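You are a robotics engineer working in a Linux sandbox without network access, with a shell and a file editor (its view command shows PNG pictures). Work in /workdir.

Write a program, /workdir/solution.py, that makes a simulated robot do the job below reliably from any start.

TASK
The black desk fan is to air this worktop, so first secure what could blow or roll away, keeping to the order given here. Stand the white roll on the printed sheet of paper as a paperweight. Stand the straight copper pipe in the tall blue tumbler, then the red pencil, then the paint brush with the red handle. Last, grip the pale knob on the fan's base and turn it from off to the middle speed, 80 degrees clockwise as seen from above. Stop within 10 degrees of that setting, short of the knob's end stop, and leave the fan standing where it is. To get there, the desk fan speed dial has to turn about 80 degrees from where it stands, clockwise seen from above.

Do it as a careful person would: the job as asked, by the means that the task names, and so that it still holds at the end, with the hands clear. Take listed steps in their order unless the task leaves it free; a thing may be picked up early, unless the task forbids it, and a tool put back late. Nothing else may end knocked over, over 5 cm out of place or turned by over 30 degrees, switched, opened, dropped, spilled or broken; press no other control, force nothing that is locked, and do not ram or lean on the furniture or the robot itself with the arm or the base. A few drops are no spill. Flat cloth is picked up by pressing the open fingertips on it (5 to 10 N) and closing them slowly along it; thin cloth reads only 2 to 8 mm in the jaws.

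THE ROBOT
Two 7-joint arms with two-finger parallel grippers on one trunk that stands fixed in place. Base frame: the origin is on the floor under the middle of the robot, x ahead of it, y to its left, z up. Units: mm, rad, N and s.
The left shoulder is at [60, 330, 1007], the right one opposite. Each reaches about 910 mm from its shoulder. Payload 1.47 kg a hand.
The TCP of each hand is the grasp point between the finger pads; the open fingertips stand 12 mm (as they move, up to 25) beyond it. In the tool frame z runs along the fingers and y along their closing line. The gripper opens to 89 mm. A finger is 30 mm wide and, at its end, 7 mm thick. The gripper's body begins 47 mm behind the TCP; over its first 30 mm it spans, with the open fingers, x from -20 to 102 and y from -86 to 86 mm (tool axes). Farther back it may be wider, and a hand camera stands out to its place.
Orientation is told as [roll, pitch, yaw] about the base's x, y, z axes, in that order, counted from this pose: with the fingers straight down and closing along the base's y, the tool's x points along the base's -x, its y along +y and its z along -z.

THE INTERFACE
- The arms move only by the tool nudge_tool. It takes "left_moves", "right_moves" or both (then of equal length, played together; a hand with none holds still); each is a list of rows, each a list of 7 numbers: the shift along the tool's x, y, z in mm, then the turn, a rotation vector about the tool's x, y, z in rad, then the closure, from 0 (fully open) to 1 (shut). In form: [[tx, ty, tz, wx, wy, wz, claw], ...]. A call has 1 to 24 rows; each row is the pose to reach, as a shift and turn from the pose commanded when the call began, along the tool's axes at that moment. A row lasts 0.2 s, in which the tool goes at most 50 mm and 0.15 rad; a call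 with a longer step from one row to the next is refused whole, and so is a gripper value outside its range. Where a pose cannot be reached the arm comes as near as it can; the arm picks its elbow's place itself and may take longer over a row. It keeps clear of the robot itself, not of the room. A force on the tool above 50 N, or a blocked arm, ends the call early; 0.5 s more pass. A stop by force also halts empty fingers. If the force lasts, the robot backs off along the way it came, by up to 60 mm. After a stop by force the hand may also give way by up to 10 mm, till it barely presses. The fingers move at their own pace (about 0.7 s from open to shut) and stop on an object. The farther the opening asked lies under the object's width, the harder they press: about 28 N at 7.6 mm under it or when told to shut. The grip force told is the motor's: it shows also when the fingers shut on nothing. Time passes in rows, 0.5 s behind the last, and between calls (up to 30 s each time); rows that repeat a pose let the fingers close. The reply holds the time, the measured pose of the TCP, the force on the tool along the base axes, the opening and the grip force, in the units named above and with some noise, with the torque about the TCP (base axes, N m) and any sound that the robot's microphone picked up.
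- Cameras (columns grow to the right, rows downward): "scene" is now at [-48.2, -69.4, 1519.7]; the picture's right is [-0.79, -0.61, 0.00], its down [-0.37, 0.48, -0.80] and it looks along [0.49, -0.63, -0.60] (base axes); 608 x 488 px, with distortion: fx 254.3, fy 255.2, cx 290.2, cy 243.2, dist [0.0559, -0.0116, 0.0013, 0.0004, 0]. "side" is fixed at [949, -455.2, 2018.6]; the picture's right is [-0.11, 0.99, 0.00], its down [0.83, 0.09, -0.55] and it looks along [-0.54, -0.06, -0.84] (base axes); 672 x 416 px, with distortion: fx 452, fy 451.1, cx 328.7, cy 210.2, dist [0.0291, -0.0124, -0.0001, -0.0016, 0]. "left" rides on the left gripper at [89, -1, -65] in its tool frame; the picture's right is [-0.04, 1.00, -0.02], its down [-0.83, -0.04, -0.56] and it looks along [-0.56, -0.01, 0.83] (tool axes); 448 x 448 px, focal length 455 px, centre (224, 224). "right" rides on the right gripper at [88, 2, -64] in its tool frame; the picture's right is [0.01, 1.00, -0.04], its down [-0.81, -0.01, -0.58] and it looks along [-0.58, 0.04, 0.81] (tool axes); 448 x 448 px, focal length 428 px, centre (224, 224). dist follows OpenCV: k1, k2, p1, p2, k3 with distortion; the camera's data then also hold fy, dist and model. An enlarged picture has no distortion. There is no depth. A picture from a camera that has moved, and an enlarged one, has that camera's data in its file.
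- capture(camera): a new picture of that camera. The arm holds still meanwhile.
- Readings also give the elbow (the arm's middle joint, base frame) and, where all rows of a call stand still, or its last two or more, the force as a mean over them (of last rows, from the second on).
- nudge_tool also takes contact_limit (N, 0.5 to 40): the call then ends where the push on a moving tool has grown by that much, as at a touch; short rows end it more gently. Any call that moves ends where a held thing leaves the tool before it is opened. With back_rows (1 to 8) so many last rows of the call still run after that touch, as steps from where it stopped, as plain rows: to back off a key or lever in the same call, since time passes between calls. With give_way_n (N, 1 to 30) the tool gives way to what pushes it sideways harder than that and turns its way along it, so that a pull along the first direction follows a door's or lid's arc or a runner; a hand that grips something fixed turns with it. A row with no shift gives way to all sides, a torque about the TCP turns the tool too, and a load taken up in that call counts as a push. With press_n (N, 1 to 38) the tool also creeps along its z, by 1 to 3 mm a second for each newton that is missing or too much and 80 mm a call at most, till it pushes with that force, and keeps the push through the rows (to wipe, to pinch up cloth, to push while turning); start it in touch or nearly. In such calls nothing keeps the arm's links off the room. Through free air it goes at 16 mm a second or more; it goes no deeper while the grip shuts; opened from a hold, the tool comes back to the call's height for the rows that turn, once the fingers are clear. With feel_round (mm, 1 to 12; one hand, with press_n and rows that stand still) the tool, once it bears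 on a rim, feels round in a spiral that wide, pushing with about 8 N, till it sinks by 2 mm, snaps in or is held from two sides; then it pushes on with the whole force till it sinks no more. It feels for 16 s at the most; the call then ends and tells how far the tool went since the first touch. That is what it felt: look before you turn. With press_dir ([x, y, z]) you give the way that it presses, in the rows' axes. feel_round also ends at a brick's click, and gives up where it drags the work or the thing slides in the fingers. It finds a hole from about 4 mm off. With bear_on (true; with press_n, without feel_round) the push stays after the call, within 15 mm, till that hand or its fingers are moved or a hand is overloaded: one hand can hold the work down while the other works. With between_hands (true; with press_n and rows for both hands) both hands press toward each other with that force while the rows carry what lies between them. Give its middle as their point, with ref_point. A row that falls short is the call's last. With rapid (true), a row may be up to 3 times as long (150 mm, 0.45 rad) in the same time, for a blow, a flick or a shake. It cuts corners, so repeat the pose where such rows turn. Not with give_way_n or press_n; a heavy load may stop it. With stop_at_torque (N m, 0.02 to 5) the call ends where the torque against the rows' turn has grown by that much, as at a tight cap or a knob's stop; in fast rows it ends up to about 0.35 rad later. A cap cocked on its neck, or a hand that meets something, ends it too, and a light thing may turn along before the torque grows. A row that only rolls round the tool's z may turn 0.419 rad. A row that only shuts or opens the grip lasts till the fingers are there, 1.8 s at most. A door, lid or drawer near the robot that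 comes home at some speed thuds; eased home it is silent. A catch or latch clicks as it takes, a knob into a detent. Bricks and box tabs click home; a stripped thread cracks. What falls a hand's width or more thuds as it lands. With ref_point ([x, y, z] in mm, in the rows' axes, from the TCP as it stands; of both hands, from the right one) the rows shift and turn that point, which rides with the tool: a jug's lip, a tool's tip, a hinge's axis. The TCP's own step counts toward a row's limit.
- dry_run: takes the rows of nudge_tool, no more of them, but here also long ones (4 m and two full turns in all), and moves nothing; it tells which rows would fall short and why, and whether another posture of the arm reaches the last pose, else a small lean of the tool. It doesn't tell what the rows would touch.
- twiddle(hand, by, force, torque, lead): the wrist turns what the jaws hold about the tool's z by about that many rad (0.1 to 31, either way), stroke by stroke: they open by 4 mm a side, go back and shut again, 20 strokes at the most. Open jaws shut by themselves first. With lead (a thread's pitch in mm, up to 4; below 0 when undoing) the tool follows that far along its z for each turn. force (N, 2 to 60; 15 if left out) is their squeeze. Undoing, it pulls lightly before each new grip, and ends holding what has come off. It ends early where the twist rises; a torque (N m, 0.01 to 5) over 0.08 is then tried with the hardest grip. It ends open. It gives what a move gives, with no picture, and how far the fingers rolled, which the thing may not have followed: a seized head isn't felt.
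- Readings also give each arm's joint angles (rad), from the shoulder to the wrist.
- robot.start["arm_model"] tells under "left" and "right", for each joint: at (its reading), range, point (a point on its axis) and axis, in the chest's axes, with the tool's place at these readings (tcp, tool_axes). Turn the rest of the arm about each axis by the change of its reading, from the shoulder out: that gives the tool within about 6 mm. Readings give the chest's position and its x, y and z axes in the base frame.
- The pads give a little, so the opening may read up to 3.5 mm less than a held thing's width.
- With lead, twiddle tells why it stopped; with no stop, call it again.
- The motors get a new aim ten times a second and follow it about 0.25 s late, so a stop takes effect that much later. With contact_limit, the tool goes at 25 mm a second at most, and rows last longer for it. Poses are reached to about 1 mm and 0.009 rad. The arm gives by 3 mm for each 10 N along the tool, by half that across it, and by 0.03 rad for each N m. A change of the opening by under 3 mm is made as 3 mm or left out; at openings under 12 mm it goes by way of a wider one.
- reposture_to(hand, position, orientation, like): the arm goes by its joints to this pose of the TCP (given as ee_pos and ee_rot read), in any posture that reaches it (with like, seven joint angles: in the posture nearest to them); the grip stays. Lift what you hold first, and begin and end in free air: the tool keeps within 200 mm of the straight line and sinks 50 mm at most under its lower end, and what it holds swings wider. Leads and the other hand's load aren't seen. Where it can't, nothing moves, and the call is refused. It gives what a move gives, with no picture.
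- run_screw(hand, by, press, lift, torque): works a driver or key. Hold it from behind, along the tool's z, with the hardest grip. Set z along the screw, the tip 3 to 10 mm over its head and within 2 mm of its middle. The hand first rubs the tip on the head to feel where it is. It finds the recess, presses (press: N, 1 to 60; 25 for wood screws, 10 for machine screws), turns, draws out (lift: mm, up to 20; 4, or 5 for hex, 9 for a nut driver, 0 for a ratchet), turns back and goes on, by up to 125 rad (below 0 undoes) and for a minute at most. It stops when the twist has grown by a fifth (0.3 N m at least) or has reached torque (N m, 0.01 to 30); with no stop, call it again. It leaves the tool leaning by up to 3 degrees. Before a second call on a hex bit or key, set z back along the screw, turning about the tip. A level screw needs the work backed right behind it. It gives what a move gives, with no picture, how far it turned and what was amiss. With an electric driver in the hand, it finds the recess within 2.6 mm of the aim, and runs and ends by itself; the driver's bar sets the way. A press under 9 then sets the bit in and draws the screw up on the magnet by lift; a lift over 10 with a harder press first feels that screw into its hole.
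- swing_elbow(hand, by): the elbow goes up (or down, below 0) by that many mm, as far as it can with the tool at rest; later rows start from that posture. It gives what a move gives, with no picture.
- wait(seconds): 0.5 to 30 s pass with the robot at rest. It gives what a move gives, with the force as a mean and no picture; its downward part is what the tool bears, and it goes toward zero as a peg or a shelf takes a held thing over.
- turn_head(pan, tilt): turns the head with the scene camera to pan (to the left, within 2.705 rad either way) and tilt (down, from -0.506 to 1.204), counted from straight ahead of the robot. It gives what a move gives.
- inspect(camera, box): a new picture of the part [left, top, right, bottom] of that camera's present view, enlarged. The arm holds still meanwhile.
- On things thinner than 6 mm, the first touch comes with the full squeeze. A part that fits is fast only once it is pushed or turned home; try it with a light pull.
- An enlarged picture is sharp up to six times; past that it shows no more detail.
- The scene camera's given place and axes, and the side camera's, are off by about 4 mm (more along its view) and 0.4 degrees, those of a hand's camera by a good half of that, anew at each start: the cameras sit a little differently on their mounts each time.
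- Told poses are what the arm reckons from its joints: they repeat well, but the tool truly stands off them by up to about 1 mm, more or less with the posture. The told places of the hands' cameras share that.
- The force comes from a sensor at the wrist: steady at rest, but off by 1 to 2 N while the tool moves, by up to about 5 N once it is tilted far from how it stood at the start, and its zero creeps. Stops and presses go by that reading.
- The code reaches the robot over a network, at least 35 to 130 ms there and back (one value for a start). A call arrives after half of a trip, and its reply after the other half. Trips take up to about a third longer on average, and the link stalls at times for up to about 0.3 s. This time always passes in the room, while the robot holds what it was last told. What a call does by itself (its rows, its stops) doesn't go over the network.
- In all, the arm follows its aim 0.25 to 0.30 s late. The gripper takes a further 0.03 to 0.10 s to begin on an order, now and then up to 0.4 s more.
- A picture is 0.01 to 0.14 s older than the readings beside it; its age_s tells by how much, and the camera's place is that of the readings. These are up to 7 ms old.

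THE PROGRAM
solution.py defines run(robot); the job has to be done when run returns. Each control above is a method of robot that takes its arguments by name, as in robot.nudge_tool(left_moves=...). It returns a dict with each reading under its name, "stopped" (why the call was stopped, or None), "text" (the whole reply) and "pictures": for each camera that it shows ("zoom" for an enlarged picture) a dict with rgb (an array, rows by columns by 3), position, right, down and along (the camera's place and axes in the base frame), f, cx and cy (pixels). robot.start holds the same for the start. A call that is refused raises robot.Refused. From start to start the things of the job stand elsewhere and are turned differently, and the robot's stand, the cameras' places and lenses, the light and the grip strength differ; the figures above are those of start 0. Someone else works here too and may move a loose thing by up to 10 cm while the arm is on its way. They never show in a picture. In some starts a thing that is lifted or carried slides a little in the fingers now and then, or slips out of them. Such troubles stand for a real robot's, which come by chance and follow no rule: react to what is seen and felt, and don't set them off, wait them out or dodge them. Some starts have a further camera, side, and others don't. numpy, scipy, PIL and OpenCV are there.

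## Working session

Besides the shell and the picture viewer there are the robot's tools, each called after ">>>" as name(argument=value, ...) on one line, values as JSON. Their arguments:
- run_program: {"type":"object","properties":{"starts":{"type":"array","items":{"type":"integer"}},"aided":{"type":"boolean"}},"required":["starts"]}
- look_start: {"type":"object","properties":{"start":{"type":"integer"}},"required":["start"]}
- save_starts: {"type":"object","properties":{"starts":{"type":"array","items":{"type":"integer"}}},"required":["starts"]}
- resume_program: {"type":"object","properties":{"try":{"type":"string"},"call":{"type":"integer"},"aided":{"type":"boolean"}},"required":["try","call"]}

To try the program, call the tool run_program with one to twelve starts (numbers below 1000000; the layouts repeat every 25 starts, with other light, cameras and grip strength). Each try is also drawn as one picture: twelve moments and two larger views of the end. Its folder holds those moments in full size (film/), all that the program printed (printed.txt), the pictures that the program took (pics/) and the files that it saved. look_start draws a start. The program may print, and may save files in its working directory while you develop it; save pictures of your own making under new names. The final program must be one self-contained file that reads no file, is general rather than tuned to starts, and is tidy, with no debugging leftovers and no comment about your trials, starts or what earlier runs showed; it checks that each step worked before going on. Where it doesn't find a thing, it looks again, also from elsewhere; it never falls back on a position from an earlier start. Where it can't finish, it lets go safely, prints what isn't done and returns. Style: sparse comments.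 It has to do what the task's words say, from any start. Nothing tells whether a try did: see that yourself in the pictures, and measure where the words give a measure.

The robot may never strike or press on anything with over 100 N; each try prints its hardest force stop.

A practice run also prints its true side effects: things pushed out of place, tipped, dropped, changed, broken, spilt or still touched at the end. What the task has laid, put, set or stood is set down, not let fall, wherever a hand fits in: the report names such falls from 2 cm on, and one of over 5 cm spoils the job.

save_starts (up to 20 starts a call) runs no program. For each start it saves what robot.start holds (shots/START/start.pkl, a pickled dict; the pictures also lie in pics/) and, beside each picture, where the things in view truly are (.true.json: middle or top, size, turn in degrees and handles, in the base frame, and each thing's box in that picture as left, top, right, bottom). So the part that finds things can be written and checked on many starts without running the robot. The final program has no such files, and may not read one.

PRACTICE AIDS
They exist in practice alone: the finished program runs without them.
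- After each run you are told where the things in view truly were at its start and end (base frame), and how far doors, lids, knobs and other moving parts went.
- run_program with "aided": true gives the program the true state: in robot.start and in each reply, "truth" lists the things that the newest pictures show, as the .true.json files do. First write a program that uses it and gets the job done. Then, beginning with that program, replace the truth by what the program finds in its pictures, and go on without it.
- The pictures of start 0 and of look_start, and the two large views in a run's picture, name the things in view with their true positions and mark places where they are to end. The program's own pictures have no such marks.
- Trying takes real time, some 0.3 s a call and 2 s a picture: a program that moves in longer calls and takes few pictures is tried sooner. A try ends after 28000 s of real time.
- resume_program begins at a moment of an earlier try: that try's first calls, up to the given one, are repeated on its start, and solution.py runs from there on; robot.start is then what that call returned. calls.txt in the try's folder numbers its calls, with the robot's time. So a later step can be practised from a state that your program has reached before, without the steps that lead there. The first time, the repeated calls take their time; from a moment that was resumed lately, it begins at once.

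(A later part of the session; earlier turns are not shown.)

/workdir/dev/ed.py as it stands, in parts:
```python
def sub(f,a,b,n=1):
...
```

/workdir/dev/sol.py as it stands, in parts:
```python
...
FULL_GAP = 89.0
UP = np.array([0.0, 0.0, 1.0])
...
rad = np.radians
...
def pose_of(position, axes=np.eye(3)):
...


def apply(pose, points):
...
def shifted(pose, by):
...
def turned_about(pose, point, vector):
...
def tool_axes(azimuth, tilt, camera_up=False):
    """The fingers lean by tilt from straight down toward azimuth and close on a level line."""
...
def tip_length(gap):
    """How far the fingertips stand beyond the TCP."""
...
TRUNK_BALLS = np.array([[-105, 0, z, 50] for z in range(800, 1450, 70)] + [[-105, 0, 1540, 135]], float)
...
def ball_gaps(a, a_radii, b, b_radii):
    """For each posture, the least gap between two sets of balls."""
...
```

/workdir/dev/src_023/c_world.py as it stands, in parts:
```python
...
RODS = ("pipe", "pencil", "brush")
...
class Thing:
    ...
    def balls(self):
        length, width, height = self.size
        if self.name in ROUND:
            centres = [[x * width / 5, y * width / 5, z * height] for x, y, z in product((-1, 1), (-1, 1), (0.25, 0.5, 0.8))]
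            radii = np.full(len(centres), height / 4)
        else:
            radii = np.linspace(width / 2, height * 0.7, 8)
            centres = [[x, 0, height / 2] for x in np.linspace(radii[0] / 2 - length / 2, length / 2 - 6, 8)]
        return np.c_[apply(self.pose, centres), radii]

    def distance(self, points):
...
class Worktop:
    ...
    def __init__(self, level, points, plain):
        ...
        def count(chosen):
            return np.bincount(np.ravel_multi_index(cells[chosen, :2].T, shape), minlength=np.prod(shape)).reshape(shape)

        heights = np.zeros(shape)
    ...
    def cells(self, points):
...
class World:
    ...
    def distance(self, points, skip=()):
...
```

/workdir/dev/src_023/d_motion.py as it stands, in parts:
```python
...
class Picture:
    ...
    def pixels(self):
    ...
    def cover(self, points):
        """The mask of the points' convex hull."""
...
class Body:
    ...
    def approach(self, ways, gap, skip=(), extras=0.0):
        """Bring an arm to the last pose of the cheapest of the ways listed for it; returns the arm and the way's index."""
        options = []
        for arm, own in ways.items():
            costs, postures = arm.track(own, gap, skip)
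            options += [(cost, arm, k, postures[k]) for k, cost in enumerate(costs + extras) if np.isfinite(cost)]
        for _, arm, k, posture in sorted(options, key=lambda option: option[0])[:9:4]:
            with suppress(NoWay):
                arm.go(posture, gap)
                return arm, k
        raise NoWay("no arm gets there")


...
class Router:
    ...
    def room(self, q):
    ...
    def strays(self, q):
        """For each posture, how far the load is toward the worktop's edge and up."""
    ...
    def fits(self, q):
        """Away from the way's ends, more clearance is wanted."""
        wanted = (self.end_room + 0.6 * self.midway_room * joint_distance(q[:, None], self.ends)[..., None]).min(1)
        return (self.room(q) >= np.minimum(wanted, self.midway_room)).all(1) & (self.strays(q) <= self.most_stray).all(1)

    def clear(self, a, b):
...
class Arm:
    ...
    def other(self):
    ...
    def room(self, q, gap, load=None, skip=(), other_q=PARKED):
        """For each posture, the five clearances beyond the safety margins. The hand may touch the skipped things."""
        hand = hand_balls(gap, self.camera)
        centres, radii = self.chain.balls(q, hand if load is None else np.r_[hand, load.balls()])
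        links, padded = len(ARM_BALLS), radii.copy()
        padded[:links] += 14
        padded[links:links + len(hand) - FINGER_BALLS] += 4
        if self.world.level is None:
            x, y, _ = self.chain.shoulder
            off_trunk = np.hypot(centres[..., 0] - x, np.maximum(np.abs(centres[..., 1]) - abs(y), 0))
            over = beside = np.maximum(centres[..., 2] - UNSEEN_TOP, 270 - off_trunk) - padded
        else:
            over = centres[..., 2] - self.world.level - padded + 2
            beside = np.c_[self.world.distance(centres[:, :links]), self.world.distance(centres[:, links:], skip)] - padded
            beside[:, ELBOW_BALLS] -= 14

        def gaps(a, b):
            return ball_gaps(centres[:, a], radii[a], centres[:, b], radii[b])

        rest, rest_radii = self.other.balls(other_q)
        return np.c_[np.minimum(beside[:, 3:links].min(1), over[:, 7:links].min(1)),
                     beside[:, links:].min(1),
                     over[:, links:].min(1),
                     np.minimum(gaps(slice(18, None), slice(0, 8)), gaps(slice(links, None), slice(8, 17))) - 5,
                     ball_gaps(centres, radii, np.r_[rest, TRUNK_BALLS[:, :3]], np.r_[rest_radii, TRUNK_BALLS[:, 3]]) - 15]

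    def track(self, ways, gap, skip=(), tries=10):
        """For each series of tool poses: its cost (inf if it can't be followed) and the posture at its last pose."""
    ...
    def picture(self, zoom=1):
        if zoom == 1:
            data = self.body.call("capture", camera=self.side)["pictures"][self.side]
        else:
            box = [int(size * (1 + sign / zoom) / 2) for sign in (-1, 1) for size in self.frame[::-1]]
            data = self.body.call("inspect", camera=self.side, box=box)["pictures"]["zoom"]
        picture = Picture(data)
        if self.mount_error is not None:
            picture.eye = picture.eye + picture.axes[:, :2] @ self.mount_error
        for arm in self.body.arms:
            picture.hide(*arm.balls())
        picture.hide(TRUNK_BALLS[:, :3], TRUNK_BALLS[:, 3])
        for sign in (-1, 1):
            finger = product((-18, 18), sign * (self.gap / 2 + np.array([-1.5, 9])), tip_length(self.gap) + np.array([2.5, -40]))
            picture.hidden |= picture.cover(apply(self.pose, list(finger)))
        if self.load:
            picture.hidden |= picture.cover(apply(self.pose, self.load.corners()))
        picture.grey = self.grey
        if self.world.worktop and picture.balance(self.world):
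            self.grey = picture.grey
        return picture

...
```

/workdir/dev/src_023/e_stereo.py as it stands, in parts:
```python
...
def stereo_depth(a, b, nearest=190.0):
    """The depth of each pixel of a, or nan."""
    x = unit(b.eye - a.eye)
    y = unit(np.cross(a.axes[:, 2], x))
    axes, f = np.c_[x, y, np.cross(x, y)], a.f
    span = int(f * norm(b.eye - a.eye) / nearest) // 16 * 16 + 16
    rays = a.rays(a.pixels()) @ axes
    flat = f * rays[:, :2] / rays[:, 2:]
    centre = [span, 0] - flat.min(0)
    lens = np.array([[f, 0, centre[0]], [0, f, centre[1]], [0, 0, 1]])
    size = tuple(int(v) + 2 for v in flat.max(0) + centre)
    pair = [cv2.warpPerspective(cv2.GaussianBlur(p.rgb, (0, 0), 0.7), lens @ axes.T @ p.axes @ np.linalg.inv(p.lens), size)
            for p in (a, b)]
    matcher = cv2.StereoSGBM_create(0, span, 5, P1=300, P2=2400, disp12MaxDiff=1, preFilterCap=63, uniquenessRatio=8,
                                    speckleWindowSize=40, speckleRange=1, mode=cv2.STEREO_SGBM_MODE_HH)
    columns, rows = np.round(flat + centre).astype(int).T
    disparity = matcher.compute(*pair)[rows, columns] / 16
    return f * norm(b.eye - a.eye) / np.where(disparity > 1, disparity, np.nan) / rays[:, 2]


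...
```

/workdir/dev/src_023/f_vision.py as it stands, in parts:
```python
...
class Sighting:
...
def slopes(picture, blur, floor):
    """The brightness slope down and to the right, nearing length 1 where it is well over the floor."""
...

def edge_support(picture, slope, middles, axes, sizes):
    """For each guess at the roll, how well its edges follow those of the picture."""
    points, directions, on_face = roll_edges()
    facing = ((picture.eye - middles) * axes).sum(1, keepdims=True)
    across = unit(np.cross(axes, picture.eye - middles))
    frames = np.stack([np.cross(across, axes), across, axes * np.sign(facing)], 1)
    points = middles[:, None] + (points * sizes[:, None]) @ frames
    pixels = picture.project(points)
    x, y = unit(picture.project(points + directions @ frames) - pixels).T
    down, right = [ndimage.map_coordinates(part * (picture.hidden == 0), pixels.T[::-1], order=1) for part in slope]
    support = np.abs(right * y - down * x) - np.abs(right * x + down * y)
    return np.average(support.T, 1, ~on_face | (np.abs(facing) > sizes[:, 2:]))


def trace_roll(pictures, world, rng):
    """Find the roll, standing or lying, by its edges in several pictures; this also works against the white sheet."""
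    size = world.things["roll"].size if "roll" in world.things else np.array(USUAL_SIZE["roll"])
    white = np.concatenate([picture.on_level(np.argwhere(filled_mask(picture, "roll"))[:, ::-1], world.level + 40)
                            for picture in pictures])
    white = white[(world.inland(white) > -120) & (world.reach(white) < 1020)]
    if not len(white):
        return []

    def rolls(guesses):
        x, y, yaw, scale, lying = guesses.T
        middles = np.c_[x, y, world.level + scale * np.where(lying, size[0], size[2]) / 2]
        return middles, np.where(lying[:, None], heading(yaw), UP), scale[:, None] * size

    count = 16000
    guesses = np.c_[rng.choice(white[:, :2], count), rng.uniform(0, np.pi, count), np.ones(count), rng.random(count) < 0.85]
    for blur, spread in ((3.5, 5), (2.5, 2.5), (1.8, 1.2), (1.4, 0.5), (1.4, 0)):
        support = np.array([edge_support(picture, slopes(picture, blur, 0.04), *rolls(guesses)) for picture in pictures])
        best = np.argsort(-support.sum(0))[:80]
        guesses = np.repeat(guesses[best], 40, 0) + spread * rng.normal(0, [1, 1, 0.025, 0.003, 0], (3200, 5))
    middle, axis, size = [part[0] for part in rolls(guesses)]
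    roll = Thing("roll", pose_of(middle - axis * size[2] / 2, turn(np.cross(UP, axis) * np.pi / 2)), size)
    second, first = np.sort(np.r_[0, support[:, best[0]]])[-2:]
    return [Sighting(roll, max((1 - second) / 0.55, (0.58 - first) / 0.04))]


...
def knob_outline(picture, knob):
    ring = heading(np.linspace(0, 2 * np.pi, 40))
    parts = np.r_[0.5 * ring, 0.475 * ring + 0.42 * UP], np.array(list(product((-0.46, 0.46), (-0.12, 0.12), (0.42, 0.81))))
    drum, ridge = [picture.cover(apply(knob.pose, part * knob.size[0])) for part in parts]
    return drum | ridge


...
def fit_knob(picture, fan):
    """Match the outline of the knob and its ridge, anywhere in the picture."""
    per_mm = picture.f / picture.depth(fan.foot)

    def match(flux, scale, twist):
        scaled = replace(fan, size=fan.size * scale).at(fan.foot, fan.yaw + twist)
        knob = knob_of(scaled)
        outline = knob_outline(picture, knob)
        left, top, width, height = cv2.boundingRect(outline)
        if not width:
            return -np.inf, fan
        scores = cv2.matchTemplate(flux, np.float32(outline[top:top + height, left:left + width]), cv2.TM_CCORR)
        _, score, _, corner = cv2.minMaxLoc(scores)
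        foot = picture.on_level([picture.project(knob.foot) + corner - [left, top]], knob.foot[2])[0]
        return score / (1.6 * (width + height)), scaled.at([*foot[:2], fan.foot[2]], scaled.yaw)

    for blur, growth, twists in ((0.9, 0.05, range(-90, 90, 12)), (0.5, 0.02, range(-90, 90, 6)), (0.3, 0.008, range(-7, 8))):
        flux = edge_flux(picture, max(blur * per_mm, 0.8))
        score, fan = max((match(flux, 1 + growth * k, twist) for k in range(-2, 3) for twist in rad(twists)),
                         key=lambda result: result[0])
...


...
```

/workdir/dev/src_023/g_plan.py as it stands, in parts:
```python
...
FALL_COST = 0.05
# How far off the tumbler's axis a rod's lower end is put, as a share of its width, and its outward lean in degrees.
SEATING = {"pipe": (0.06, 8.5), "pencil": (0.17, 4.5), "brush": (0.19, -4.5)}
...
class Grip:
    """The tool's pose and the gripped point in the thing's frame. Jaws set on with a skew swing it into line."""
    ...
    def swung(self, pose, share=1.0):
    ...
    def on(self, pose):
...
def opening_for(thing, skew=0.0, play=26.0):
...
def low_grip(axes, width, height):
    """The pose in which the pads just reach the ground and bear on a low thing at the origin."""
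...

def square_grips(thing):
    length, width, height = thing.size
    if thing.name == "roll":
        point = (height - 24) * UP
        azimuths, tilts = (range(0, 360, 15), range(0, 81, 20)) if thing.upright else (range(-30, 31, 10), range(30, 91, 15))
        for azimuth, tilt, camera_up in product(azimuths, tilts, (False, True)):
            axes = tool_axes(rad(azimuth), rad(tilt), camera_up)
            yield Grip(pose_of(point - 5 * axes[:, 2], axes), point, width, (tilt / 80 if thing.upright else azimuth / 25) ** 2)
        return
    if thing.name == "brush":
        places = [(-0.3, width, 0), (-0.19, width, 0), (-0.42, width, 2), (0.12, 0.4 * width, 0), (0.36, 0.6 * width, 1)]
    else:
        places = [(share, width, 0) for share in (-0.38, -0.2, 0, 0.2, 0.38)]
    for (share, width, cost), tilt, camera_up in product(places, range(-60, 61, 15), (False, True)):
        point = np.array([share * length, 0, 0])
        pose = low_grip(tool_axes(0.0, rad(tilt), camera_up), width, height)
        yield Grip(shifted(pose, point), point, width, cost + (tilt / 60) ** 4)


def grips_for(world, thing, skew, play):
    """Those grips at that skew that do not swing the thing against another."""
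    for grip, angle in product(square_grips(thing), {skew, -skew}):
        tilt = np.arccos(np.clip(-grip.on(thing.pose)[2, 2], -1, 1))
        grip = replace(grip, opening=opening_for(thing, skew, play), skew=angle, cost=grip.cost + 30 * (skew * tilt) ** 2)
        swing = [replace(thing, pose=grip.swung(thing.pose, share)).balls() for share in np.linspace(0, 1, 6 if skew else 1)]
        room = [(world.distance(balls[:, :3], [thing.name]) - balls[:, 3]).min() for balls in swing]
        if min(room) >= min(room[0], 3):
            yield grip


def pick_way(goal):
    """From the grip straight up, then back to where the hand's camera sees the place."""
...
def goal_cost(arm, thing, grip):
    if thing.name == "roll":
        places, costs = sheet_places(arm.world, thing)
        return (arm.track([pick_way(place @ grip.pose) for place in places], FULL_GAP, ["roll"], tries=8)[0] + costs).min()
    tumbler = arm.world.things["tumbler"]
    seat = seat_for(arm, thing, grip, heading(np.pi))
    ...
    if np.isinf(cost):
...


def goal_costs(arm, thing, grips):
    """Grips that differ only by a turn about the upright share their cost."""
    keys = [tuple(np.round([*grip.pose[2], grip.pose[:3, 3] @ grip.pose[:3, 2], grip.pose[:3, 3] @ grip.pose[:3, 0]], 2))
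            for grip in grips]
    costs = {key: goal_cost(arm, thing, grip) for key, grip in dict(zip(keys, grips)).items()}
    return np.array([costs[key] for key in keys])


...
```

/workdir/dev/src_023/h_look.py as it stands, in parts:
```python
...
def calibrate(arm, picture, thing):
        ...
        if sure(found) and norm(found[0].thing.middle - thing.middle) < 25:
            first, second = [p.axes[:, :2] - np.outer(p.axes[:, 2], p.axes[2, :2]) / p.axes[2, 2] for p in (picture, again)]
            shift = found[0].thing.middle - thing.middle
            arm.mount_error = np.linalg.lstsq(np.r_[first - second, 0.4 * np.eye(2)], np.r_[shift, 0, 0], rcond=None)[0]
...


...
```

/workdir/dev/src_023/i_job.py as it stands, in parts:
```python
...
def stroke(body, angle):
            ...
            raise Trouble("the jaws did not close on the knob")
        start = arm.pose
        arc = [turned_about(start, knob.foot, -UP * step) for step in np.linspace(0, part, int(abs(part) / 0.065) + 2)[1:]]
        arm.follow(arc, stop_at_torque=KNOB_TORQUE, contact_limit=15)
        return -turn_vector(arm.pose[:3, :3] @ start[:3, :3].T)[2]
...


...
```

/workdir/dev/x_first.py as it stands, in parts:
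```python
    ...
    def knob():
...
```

View /workdir/pics/tumb339.png

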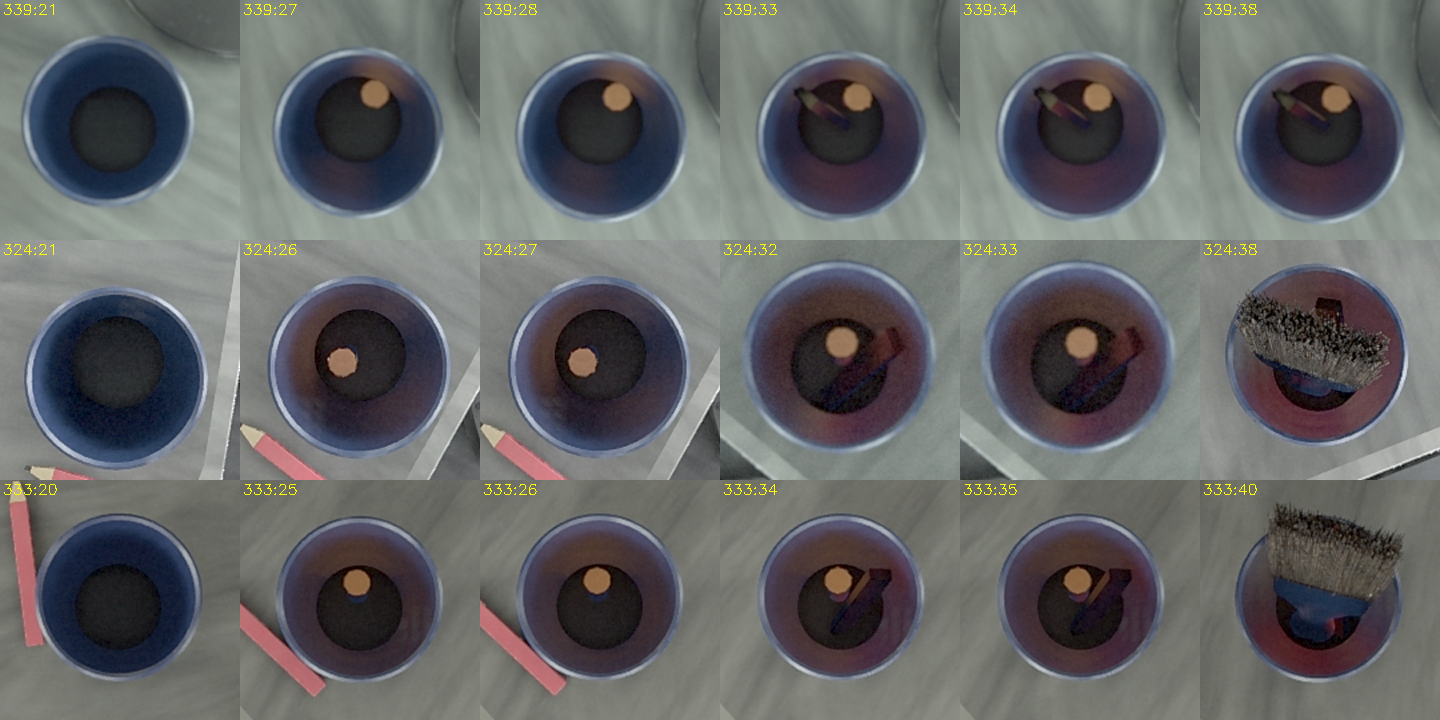

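```bash
cd /workdir/dev && python3 - <<'E'
from ed import sub
sub('src/c_world.py','''            centres = [[x * width / 5, y * width / 5, z * height] for x, y, z in product((-1, 1), (-1, 1), (0.25, 0.5, 0.8))]
''','''            centres = list(product((-0.2, 0.2), (-0.2, 0.2), (0.25, 0.5, 0.8))) * self.size
''') if False else None
sub('src/c_world.py','''            centres = [[x * width / 5, y * width / 5, z * height] for x, y, z in product((-1, 1), (-1, 1), (0.25, 0.5, 0.8))]
''','''            centres = np.array(list(product((-0.2, 0.2), (-0.2, 0.2), (0.25, 0.5, 0.8)))) * self.size
''')
sub('src/c_world.py','''            return np.bincount(np.ravel_multi_index(cells[chosen, :2].T, shape), minlength=np.prod(shape)).reshape(shape)
''','''            index = np.ravel_multi_index(cells[chosen, :2].T, shape)
            return np.bincount(index, minlength=np.prod(shape)).reshape(shape)
''')
sub('src/d_motion.py','''"""Bring an arm to the last pose of the cheapest of the ways listed for it; returns the arm and the way's index."""''',
'''"""Bring an arm to the last pose of the cheapest way; returns the arm and that way's index."""''')
sub('src/d_motion.py','''        return (self.room(q) >= np.minimum(wanted, self.midway_room)).all(1) & (self.strays(q) <= self.most_stray).all(1)
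''','''        roomy = self.room(q) >= np.minimum(wanted, self.midway_room)
        return roomy.all(1) & (self.strays(q) <= self.most_stray).all(1)
''')
sub('src/d_motion.py','''            beside = np.c_[self.world.distance(centres[:, :links]), self.world.distance(centres[:, links:], skip)] - padded
''','''            beside = np.c_[self.world.distance(centres[:, :links]),
                           self.world.distance(centres[:, links:], skip)] - padded
''')
sub('src/d_motion.py','''        rest, rest_radii = self.other.balls(other_q)
''','''        rest = np.r_[np.column_stack(self.other.balls(other_q)), TRUNK_BALLS]
''')
sub('src/d_motion.py','''ball_gaps(centres, radii, np.r_[rest, TRUNK_BALLS[:, :3]], np.r_[rest_radii, TRUNK_BALLS[:, 3]]) - 15]''','''ball_gaps(centres, radii, rest[:, :3], rest[:, 3]) - 15]''')
sub('src/d_motion.py','''        for sign in (-1, 1):
            finger = product((-18, 18), sign * (self.gap / 2 + np.array([-1.5, 9])), tip_length(self.gap) + np.array([2.5, -40]))
            picture.hidden |= picture.cover(apply(self.pose, list(finger)))
''','''        finger = np.array(list(product((-18, 18), (-1.5, 9), (2.5, -40)))) + [0, self.gap / 2, tip_length(self.gap)]
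        for sign in (-1, 1):
            picture.hidden |= picture.cover(apply(self.pose, finger * [1, sign, 1]))
''')
sub('src/e_stereo.py','''    pair = [cv2.warpPerspective(cv2.GaussianBlur(p.rgb, (0, 0), 0.7), lens @ axes.T @ p.axes @ np.linalg.inv(p.lens), size)
            for p in (a, b)]
''','''    warps = [lens @ axes.T @ p.axes @ np.linalg.inv(p.lens) for p in (a, b)]
    pair = [cv2.warpPerspective(cv2.GaussianBlur(p.rgb, (0, 0), 0.7), warp, size) for p, warp in zip((a, b), warps)]
''')
sub('src/f_vision.py','''    guesses = np.c_[rng.choice(white[:, :2], count), rng.uniform(0, np.pi, count), np.ones(count), rng.random(count) < 0.85]
''','''    guesses = np.c_[rng.choice(white[:, :2], count), rng.uniform(0, np.pi, count),
                    np.ones(count), rng.random(count) < 0.85]
''')
sub('src/f_vision.py','''np.array([edge_support(picture, slopes(picture, blur, 0.04), *rolls(guesses)) for picture in pictures])''','''np.array([edge_support(picture, blur, *rolls(guesses)) for picture in pictures])''')
sub('src/f_vision.py','''def edge_support(picture, slope, middles, axes, sizes):''','''def edge_support(picture, blur, middles, axes, sizes):''')
sub('src/f_vision.py','''    down, right = [ndimage.map_coordinates(part * (picture.hidden == 0), pixels.T[::-1], order=1) for part in slope]
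''','''    slope = slopes(picture, blur, 0.04) * (picture.hidden == 0)
    down, right = [ndimage.map_coordinates(part, pixels.T[::-1], order=1) for part in slope]
''')
sub('src/f_vision.py','''    parts = np.r_[0.5 * ring, 0.475 * ring + 0.42 * UP], np.array(list(product((-0.46, 0.46), (-0.12, 0.12), (0.42, 0.81))))
    drum, ridge = [picture.cover(apply(knob.pose, part * knob.size[0])) for part in parts]
    return drum | ridge
''','''    drum = np.r_[0.5 * ring, 0.475 * ring + 0.42 * UP] * knob.size[0]
    ridge = np.array(list(product((-0.46, 0.46), (-0.12, 0.12), (0.42, 0.81)))) * knob.size[0]
    return picture.cover(apply(knob.pose, drum)) | picture.cover(apply(knob.pose, ridge))
''')
sub('src/f_vision.py','''    for blur, growth, twists in ((0.9, 0.05, range(-90, 90, 12)), (0.5, 0.02, range(-90, 90, 6)), (0.3, 0.008, range(-7, 8))):
''','''    rounds = (0.9, 0.05, range(-90, 90, 12)), (0.5, 0.02, range(-90, 90, 6)), (0.3, 0.008, range(-7, 8))
    for blur, growth, twists in rounds:
''')
sub('src/g_plan.py','''def square_grips(thing):
    length, width, height = thing.size
    if thing.name == "roll":
        point = (height - 24) * UP
        azimuths, tilts = (range(0, 360, 15), range(0, 81, 20)) if thing.upright else (range(-30, 31, 10), range(30, 91, 15))
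        for azimuth, tilt, camera_up in product(azimuths, tilts, (False, True)):
            axes = tool_axes(rad(azimuth), rad(tilt), camera_up)
            yield Grip(pose_of(point - 5 * axes[:, 2], axes), point, width, (tilt / 80 if thing.upright else azimuth / 25) ** 2)
        return
    if thing.name == "brush":
        places = [(-0.3, width, 0), (-0.19, width, 0), (-0.42, width, 2), (0.12, 0.4 * width, 0), (0.36, 0.6 * width, 1)]
    else:
        places = [(share, width, 0) for share in (-0.38, -0.2, 0, 0.2, 0.38)]
    for (share, width, cost), tilt, camera_up in product(places, range(-60, 61, 15), (False, True)):
        point = np.array([share * length, 0, 0])
        pose = low_grip(tool_axes(0.0, rad(tilt), camera_up), width, height)
        yield Grip(shifted(pose, point), point, width, cost + (tilt / 60) ** 4)
''','''def roll_grips(roll):
    _, width, height = roll.size
    point = (height - 24) * UP
    azimuths = range(0, 360, 15) if roll.upright else range(-30, 31, 10)
    tilts = range(0, 81, 20) if roll.upright else range(30, 91, 15)
    for azimuth, tilt, camera_up in product(azimuths, tilts, (False, True)):
        axes = tool_axes(rad(azimuth), rad(tilt), camera_up)
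        cost = (tilt / 80 if roll.upright else azimuth / 25) ** 2
        yield Grip(pose_of(point - 5 * axes[:, 2], axes), point, width, cost)


def rod_grips(rod):
    length, width, height = rod.size
    places = BRUSH_GRIPS if rod.name == "brush" else PLAIN_GRIPS
    for (along, across, cost), tilt, camera_up in product(places, range(-60, 61, 15), (False, True)):
        point = np.array([along * length, 0, 0])
        pose = low_grip(tool_axes(0.0, rad(tilt), camera_up), across * width, height)
        yield Grip(shifted(pose, point), point, across * width, cost + (tilt / 60) ** 4)
''')
sub('src/g_plan.py','''# How far off the tumbler's axis''','''# Where along a rod it may be gripped and how wide it is there, as shares of its size, and the cost.
PLAIN_GRIPS = [(along, 1, 0) for along in (-0.38, -0.2, 0, 0.2, 0.38)]
BRUSH_GRIPS = [(-0.3, 1, 0), (-0.19, 1, 0), (-0.42, 1, 2), (0.12, 0.4, 0), (0.36, 0.6, 1)]
# How far off the tumbler's axis''')
sub('src/g_plan.py','''    for grip, angle in product(square_grips(thing), {skew, -skew}):
        tilt = np.arccos(np.clip(-grip.on(thing.pose)[2, 2], -1, 1))
        grip = replace(grip, opening=opening_for(thing, skew, play), skew=angle, cost=grip.cost + 30 * (skew * tilt) ** 2)
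        swing = [replace(thing, pose=grip.swung(thing.pose, share)).balls() for share in np.linspace(0, 1, 6 if skew else 1)]
''','''    opening, shares = opening_for(thing, skew, play), np.linspace(0, 1, 6 if skew else 1)
    for grip, angle in product(rod_grips(thing) if thing.name in RODS else roll_grips(thing), {skew, -skew}):
        tilt = np.arccos(np.clip(-grip.on(thing.pose)[2, 2], -1, 1))
        grip = replace(grip, opening=opening, skew=angle, cost=grip.cost + 30 * (skew * tilt) ** 2)
        swing = [replace(thing, pose=grip.swung(thing.pose, share)).balls() for share in shares]
''')
sub('src/g_plan.py','''    keys = [tuple(np.round([*grip.pose[2], grip.pose[:3, 3] @ grip.pose[:3, 2], grip.pose[:3, 3] @ grip.pose[:3, 0]], 2))
            for grip in grips]
''','''    keys = [tuple(np.round([*grip.pose[2], *grip.pose[:3, 3] @ grip.pose[:3, [0, 2]]], 2)) for grip in grips]
''')
sub('src/g_plan.py','''        return (arm.track([pick_way(place @ grip.pose) for place in places], FULL_GAP, ["roll"], tries=8)[0] + costs).min()
''','''        ways = [pick_way(place @ grip.pose) for place in places]
        return (arm.track(ways, FULL_GAP, ["roll"], tries=8)[0] + costs).min()
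''')
E
cd /workdir; awk 'length>120 {print FILENAME":"FNR": "length}' src/*.py; grep -n '"""' src/*.py | cut -c1-170
```

```text
src/h_look.py:99: 124
src/i_job.py:152: 123
src/a_geometry.py:1:"""Weigh the sheet down, stand pipe, pencil and brush in the tumbler, then set the fan's knob.
src/a_geometry.py:4:"""
src/a_geometry.py:24:    """A step did not work out."""
src/a_geometry.py:28:    """An arm cannot get where it should."""
src/a_geometry.py:32:    """A thing was not found."""
src/a_geometry.py:36:    """The robot refused a call."""
src/a_geometry.py:90:    """The poses that follow a on the straight way to b."""
src/a_geometry.py:97:    """The fingers lean by tilt from straight down toward azimuth and close on a level line."""
src/a_geometry.py:120:    """How far the fingertips stand beyond the TCP."""
src/a_geometry.py:125:    """Signed distance to a box, from how far a point lies outside it along each axis."""
src/b_body.py:18:    """Balls (x, y, z, radius) round the hand in the tool frame; those of the fingers come last."""
src/b_body.py:31:    """For each posture, the least gap between two sets of balls."""
src/b_body.py:37:    """The kinematics of one arm, for many postures at once."""
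src/b_body.py:86:        """Postures near q that reach the goals, and which of them do."""
src/b_body.py:97:        """Random elbow-up postures that face the goals."""
src/b_body.py:106:        """A cost for nearing a joint's limit or full stretch."""
src/c_world.py:13:    """Its frame lies on the worktop under its middle, x along its length. The fan's lies under the knob."""
src/c_world.py:72:    """Distance to base, column, motor and guard in units of the fan's height; the fan faces along x."""
src/c_world.py:83:    """The knob's frame lies on its pedestal, x along its ridge."""
src/c_world.py:89:    """A grid over the worktop: its extent, where it is bare, and the other things that stand on it."""
src/c_world.py:117:        """Take out what belongs to things that have a model of their own."""
src/c_world.py:154:        """How far each point lies within the worktop's edge."""
src/c_world.py:162:        """How much bare worktop there is round each point."""
src/d_motion.py:46:        """The mask of the points' convex hull."""
src/d_motion.py:57:        """Take the worktop's grey from this picture, if enough of it shows."""
src/d_motion.py:82:        """Bring an arm to the last pose of the cheapest way; returns the arm and that way's index."""
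src/d_motion.py:99:    """Joins two postures by straight ways of the joints. A load stays low and over the worktop, within the leeway."""
src/d_motion.py:111:        """For each posture, how far the load is toward the worktop's edge and up."""
src/d_motion.py:118:        """Away from the way's ends, more clearance is wanted."""
src/d_motion.py:191:        """For each posture, the five clearances beyond the safety margins. The hand may touch the skipped things."""
src/d_motion.py:218:        """For each series of tool poses: its cost (inf if it can't be followed) and the posture at its last pose."""
src/d_motion.py:241:        """Go straight by the joints, in legs that keep the tool near its chord."""
src/d_motion.py:279:        """Draw the arm up over its shoulder before anything has been seen."""
src/d_motion.py:286:        """Pass through the poses, one row each; tells why the arm stopped early."""
src/d_motion.py:309:        """Move gently; tells why the arm stopped early, as at a touch."""
src/d_motion.py:313:        """Sink till something is touched, slowly near the goal; tells how far over it the hand stopped."""
src/d_motion.py:330:        """The load is gone from the hand: expect it on the worktop below."""
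src/d_motion.py:361:        """The tool pose that gives the hand's camera that pose."""
src/e_stereo.py:4:    """The depth of each pixel of a, or nan."""
src/e_stereo.py:24:    """The points on which both other pictures agree with the middle one, and their colours."""
src/f_vision.py:17:    """Colours are judged against the worktop's grey."""
src/f_vision.py:35:    """For each larger patch of the mask: its pixels, and whether it is wholly in view."""
src/f_vision.py:71:    """Match the reach of a standing cylinder's outline in all directions."""
src/f_vision.py:91:    """Its outline can be much the same standing or lying; the hole on top tells that it stands."""
src/f_vision.py:98:    """The brightness slope down and to the right, nearing length 1 where it is well over the floor."""
src/f_vision.py:105:    """Points on the edges of a roll of size 1 seen from x, their directions, and which show only with the end face."""
src/f_vision.py:114:    """For each guess at the roll, how well its edges follow those of the picture."""
src/f_vision.py:129:    """Find the roll, standing or lying, by its edges in several pictures; this also works against the white sheet."""
src/f_vision.py:156:    """Print, holes and the tumbler's dim inside are filled in."""
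src/f_vision.py:164:    """The share of the thing's place in the picture that has its colour, with so many more pixels granted."""
src/f_vision.py:176:    """What may be the named thing, the likeliest first. A misfit under 1 is a sure sighting."""
src/f_vision.py:208:    """How surely something covers each point of the tumbler's floor, which looks dark grey where it is bare."""
src/f_vision.py:215:    """Whether the later view of the mouth has colours that were not at or near their place before."""
src/f_vision.py:228:    """Summed over a patch, this gives how much of the patch's outline runs along an edge from dark to pale."""
src/f_vision.py:234:    """Match the outline of the knob and its ridge, anywhere in the picture."""
src/f_vision.py:258:    """The fan is the tallest thing on the worktop."""
src/f_vision.py:277:    """Fill the world from the survey's pictures."""
src/g_plan.py:16:    """The tool's pose and the gripped point in the thing's frame. Jaws set on with a skew swing it into line."""
src/g_plan.py:43:    """Where a rod is let go: the tool's pose and the rod's lower end, in the tumbler's frame."""
src/g_plan.py:58:    """The height of the pads' lowest corner, counted from the TCP."""
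src/g_plan.py:63:    """The pose in which the pads just reach the ground and bear on a low thing at the origin."""
src/g_plan.py:90:    """Those grips at that skew that do not swing the thing against another."""
src/g_plan.py:102:    """From the grip straight up, then back to where the hand's camera sees the place."""
src/g_plan.py:107:    """Covers the empty hand's way out, and ends over the place."""
src/g_plan.py:120:    """Poses for the roll on the sheet, and their costs."""
src/g_plan.py:128:    """Poses on bare worktop where the thing could be put down for a new grip."""
src/g_plan.py:140:    """The deepest seat toward that side at which the hand stays clear of the tumbler. The brush goes handle first."""
src/g_plan.py:158:    """With its lower end no higher than this, the rod's middle lies well under the rim."""
src/g_plan.py:167:    """From the seat up, over to the tumbler's axis, and out of its mouth."""
src/g_plan.py:189:    """Grips that differ only by a turn about the upright share their cost."""
src/g_plan.py:196:    """The grip that gets the thing to its goal, or else to a place from where another one does."""
src/g_plan.py:223:    """In a tight spot, the jaws open less or are set on with a skew."""
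src/g_plan.py:238:    """Ways back from the end of a clockwise stroke to its start, each with a step away at both ends."""
src/h_look.py:10:    """Three pictures from high over the worktop, a little apart."""
src/h_look.py:27:    """Chart the worktop that the head faces, sweeping wider till the fan shows."""
src/h_look.py:41:    """Touch three bare spots among the things with the fingertips, for the worktop's exact height."""
src/h_look.py:65:    """Point a hand's camera at the target along a clear line of sight; dislike gives a cost for each camera pose."""
src/h_look.py:78:    """Take a picture; returns it and what may be the named thing in it."""
src/h_look.py:94:    """Seen with the camera turned about, a thing seems to shift by twice the mount's error. Returns it corrected."""
src/h_look.py:107:    """Points spread over the part of the worktop that the arms reach, the nearest to origin first."""
src/h_look.py:117:    """Keep track of the things that stand in the arms' way."""
src/h_look.py:125:    """Look closely where the thing was last seen, from two sides, then all over, following up what looks like it.
src/h_look.py:128:    """
src/i_job.py:9:    """Glance at the thing. Where a close look has already cleared up a doubt, less of it need show."""
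src/i_job.py:55:    """Pick the thing up with a grip that gets it to its goal, putting it down in between where need be."""
src/i_job.py:66:    """Put down what a hand still holds."""
src/i_job.py:77:    """How much each point of the tumbler's floor lies under the rod's end."""
src/i_job.py:83:    """A rod goes where the floor is bare, and close to the others while the brush is still to come."""
src/i_job.py:90:    """Lower the held rod toward the seat; tells whether it went far enough to be let go."""
src/i_job.py:109:    """Stand the held rod in the tumbler, beside what is there already."""
src/i_job.py:131:    """Bring a hand before the knob for the longest part of the turn that it can manage."""
src/i_job.py:141:    """Grip the knob and turn it clockwise by at most the angle; returns how far the hand turned."""
src/i_job.py:209:        """Look at the knob from several sides till two views agree."""
src/i_job.py:236:        """Whatever goes wrong, the step starts over with empty hands and a new look."""
```

```bash
cd /workdir/dev && python3 - <<'E'
from ed import sub
import re,glob
sub('src/h_look.py','''            first, second = [p.axes[:, :2] - np.outer(p.axes[:, 2], p.axes[2, :2]) / p.axes[2, 2] for p in (picture, again)]
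''','''            first, second = [a[:, :2] - np.outer(a[:, 2], a[2, :2]) / a[2, 2] for a in (picture.axes, again.axes)]
''')
sub('src/i_job.py','''        start = arm.pose
        arc = [turned_about(start, knob.foot, -UP * step) for step in np.linspace(0, part, int(abs(part) / 0.065) + 2)[1:]]
''','''        start, steps = arm.pose, np.linspace(0, part, int(abs(part) / 0.065) + 2)[1:]
        arc = [turned_about(start, knob.foot, -UP * step) for step in steps]
''')
drop=["For each posture, the least gap between two sets of balls.","The mask of the points' convex hull.","The depth of each pixel of a, or nan.",
"Fill the world from the survey's pictures.","Poses for the roll on the sheet, and their costs.","Take a picture; returns it and what may be the named thing in it.",
"Put down what a hand still holds.","Stand the held rod in the tumbler, beside what is there already.","The tool pose that gives the hand's camera that pose.",
"Move gently; tells why the arm stopped early, as at a touch.","For each guess at the roll, how well its edges follow those of the picture.",
"Random elbow-up postures that face the goals.","The poses that follow a on the straight way to b.","The height of the pads' lowest corner, counted from the TCP.",
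"Poses on bare worktop where the thing could be put down for a new grip.","Points spread over the part of the worktop that the arms reach, the nearest to origin first.",
"Match the outline of the knob and its ridge, anywhere in the picture.","Colours are judged against the worktop's grey.","Keep track of the things that stand in the arms' way.",
"Look at the knob from several sides till two views agree.","Three pictures from high over the worktop, a little apart.","How far the fingertips stand beyond the TCP."]
for f in glob.glob('/workdir/src/*.py'):
    s=open(f).read()
    for d in drop: s=re.sub(r' +"""'+re.escape(d)+r'"""\n','',s)
    open(f,'w').write(s)
E
cd /workdir; awk 'length>120 {print FILENAME":"FNR": "length}' src/*.py; dev/build.sh dev/x_log.py; cat dev/t8.py; cat dev/par.sh; cat dev/fake.py | head -60
```

```text
from fake import *
def true_world(T):
    z,th=true_things(T); w=World([np.array([60,y,1007.]) for y in(330,-330)]); w.level=z
    k=th.pop('knob'); v=T.get('desk fan vanes')
    sh=th['sheet']; 
    yaw=bearing(-np.array(v['axis'])) if v else bearing(-sh.pose[:3,0]*np.sign(sh.pose[:3,0]@sh.foot))
    th['fan']=Thing('fan',None,np.full(3,th['tumbler'].size[2]/180*400)).at([*k.foot[:2],z],yaw)
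    pts=np.array([t.foot+90*heading(a) for t in th.values() for a in np.arange(6.)])
    hull=cv2.convexHull(pts[:,:2].astype(np.float32))
    g=np.array([[x,y,z] for x in np.arange(pts[:,0].min(),pts[:,0].max(),7) for y in np.arange(pts[:,1].min(),pts[:,1].max(),7) if cv2.pointPolygonTest(hull,(x,y),False)>0])
    w.worktop=Worktop(z,g,np.ones(len(g),bool)); w.things=th; th['knob']=knob_of(th['fan'])
    return w,k
if __name__=='__main__':
  for s in map(int,sys.argv[1:]):
    d,T=shot(s); w,k=true_world(T)
    r=Fake(d); r.q={k:PARKED.copy() for k in SIDES}; body=Body(r); body.world.__dict__.update(w.__dict__); body.readings.update(r.state())
    out=[]; t=time.time()
    for n in ('roll','pipe','pencil','brush'):
        try:
            p=plan_pick(body,w.things[n]); G=p.grip.pose
            tilt=np.degrees(np.arccos(-G[2,2]))*(1 if n=='roll' else -np.sign(G[0,2]*G[0,3]+1e-9) if n!='brush' else np.sign(G[0,2]))
            fall=seat_for(p.arm,w.things[n],p.grip,heading(np.pi)).end[2]-5 if n in RODS else 0
            out.append(f"{n}:{p.arm.side[0]} t{tilt:.0f}{'u' if G[2,0]>0 else 'd'} f{fall:.0f} c{p.cost:.1f}{' RELAY' if p.relay is not None else ''}{' SKEW%.0f a%.0f'%(np.degrees(p.grip.skew),p.grip.point[0]) if p.grip.skew else ''}")
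        except Trouble as e: out.append(n+':FAIL')
        if n=='roll': w.things[n]=w.things[n].at(w.things['sheet'].foot,0.)
        else: del w.things[n]
    print(s,' | '.join(out),round(time.time()-t),flush=True)
#!/bin/bash
# par.sh script args... : split args over two processes
export OMP_NUM_THREADS=1 OPENBLAS_NUM_THREADS=1; s=$1; shift; n=$((($#+1)/2))
python3 $s "${@:1:$n}" > /tmp/a.txt 2>&1 & python3 $s "${@:$((n+1))}" > /tmp/b.txt 2>&1; wait; cat /tmp/a.txt /tmp/b.txt | sed 's/np.float64//g'
from common import *
import sol
from sol import *
class Fake:
    class Refused(Exception): pass
    def __init__(s,d):
        s.start=d; s.C={k:Chain(d,k) for k in SIDES}; s.q={k:np.array(d[k+'_joint angles']) for k in SIDES}; s.gap={k:88.7 for k in SIDES}; s.n=0; s.way=[]
        s.cam={k:np.linalg.inv(s.C[k].pose(s.q[k]))@pose_of(d['pictures'][k]['position'],np.c_[d['pictures'][k]['right'],d['pictures'][k]['down'],d['pictures'][k]['along']]) for k in SIDES}
    def state(s):
        r={'stopped':None}; s.n+=1
        for k in SIDES:
            T=s.C[k].pose(s.q[k]); r[k+'_ee_pos']=T[:3,3]; r[k+'_ee_rot']=Rotation.from_matrix(T[:3,:3]@FINGERS_DOWN).as_euler('xyz'); r[k+'_joint angles']=s.q[k]; r[k+'_finger_gap']=s.gap[k]
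        return r
    def reposture_to(s,hand,position,orientation,like): s.way.append((hand,s.q[hand],np.array(like))); s.q[hand]=np.array(like); return s.state()
    def capture(s,camera):
        T=s.C[camera].pose(s.q[camera])@s.cam[camera]
        return {'stopped':None,'pictures':{camera:dict(s.start['pictures'][camera],position=T[:3,3],right=T[:3,0],down=T[:3,1],along=T[:3,2])}}
```

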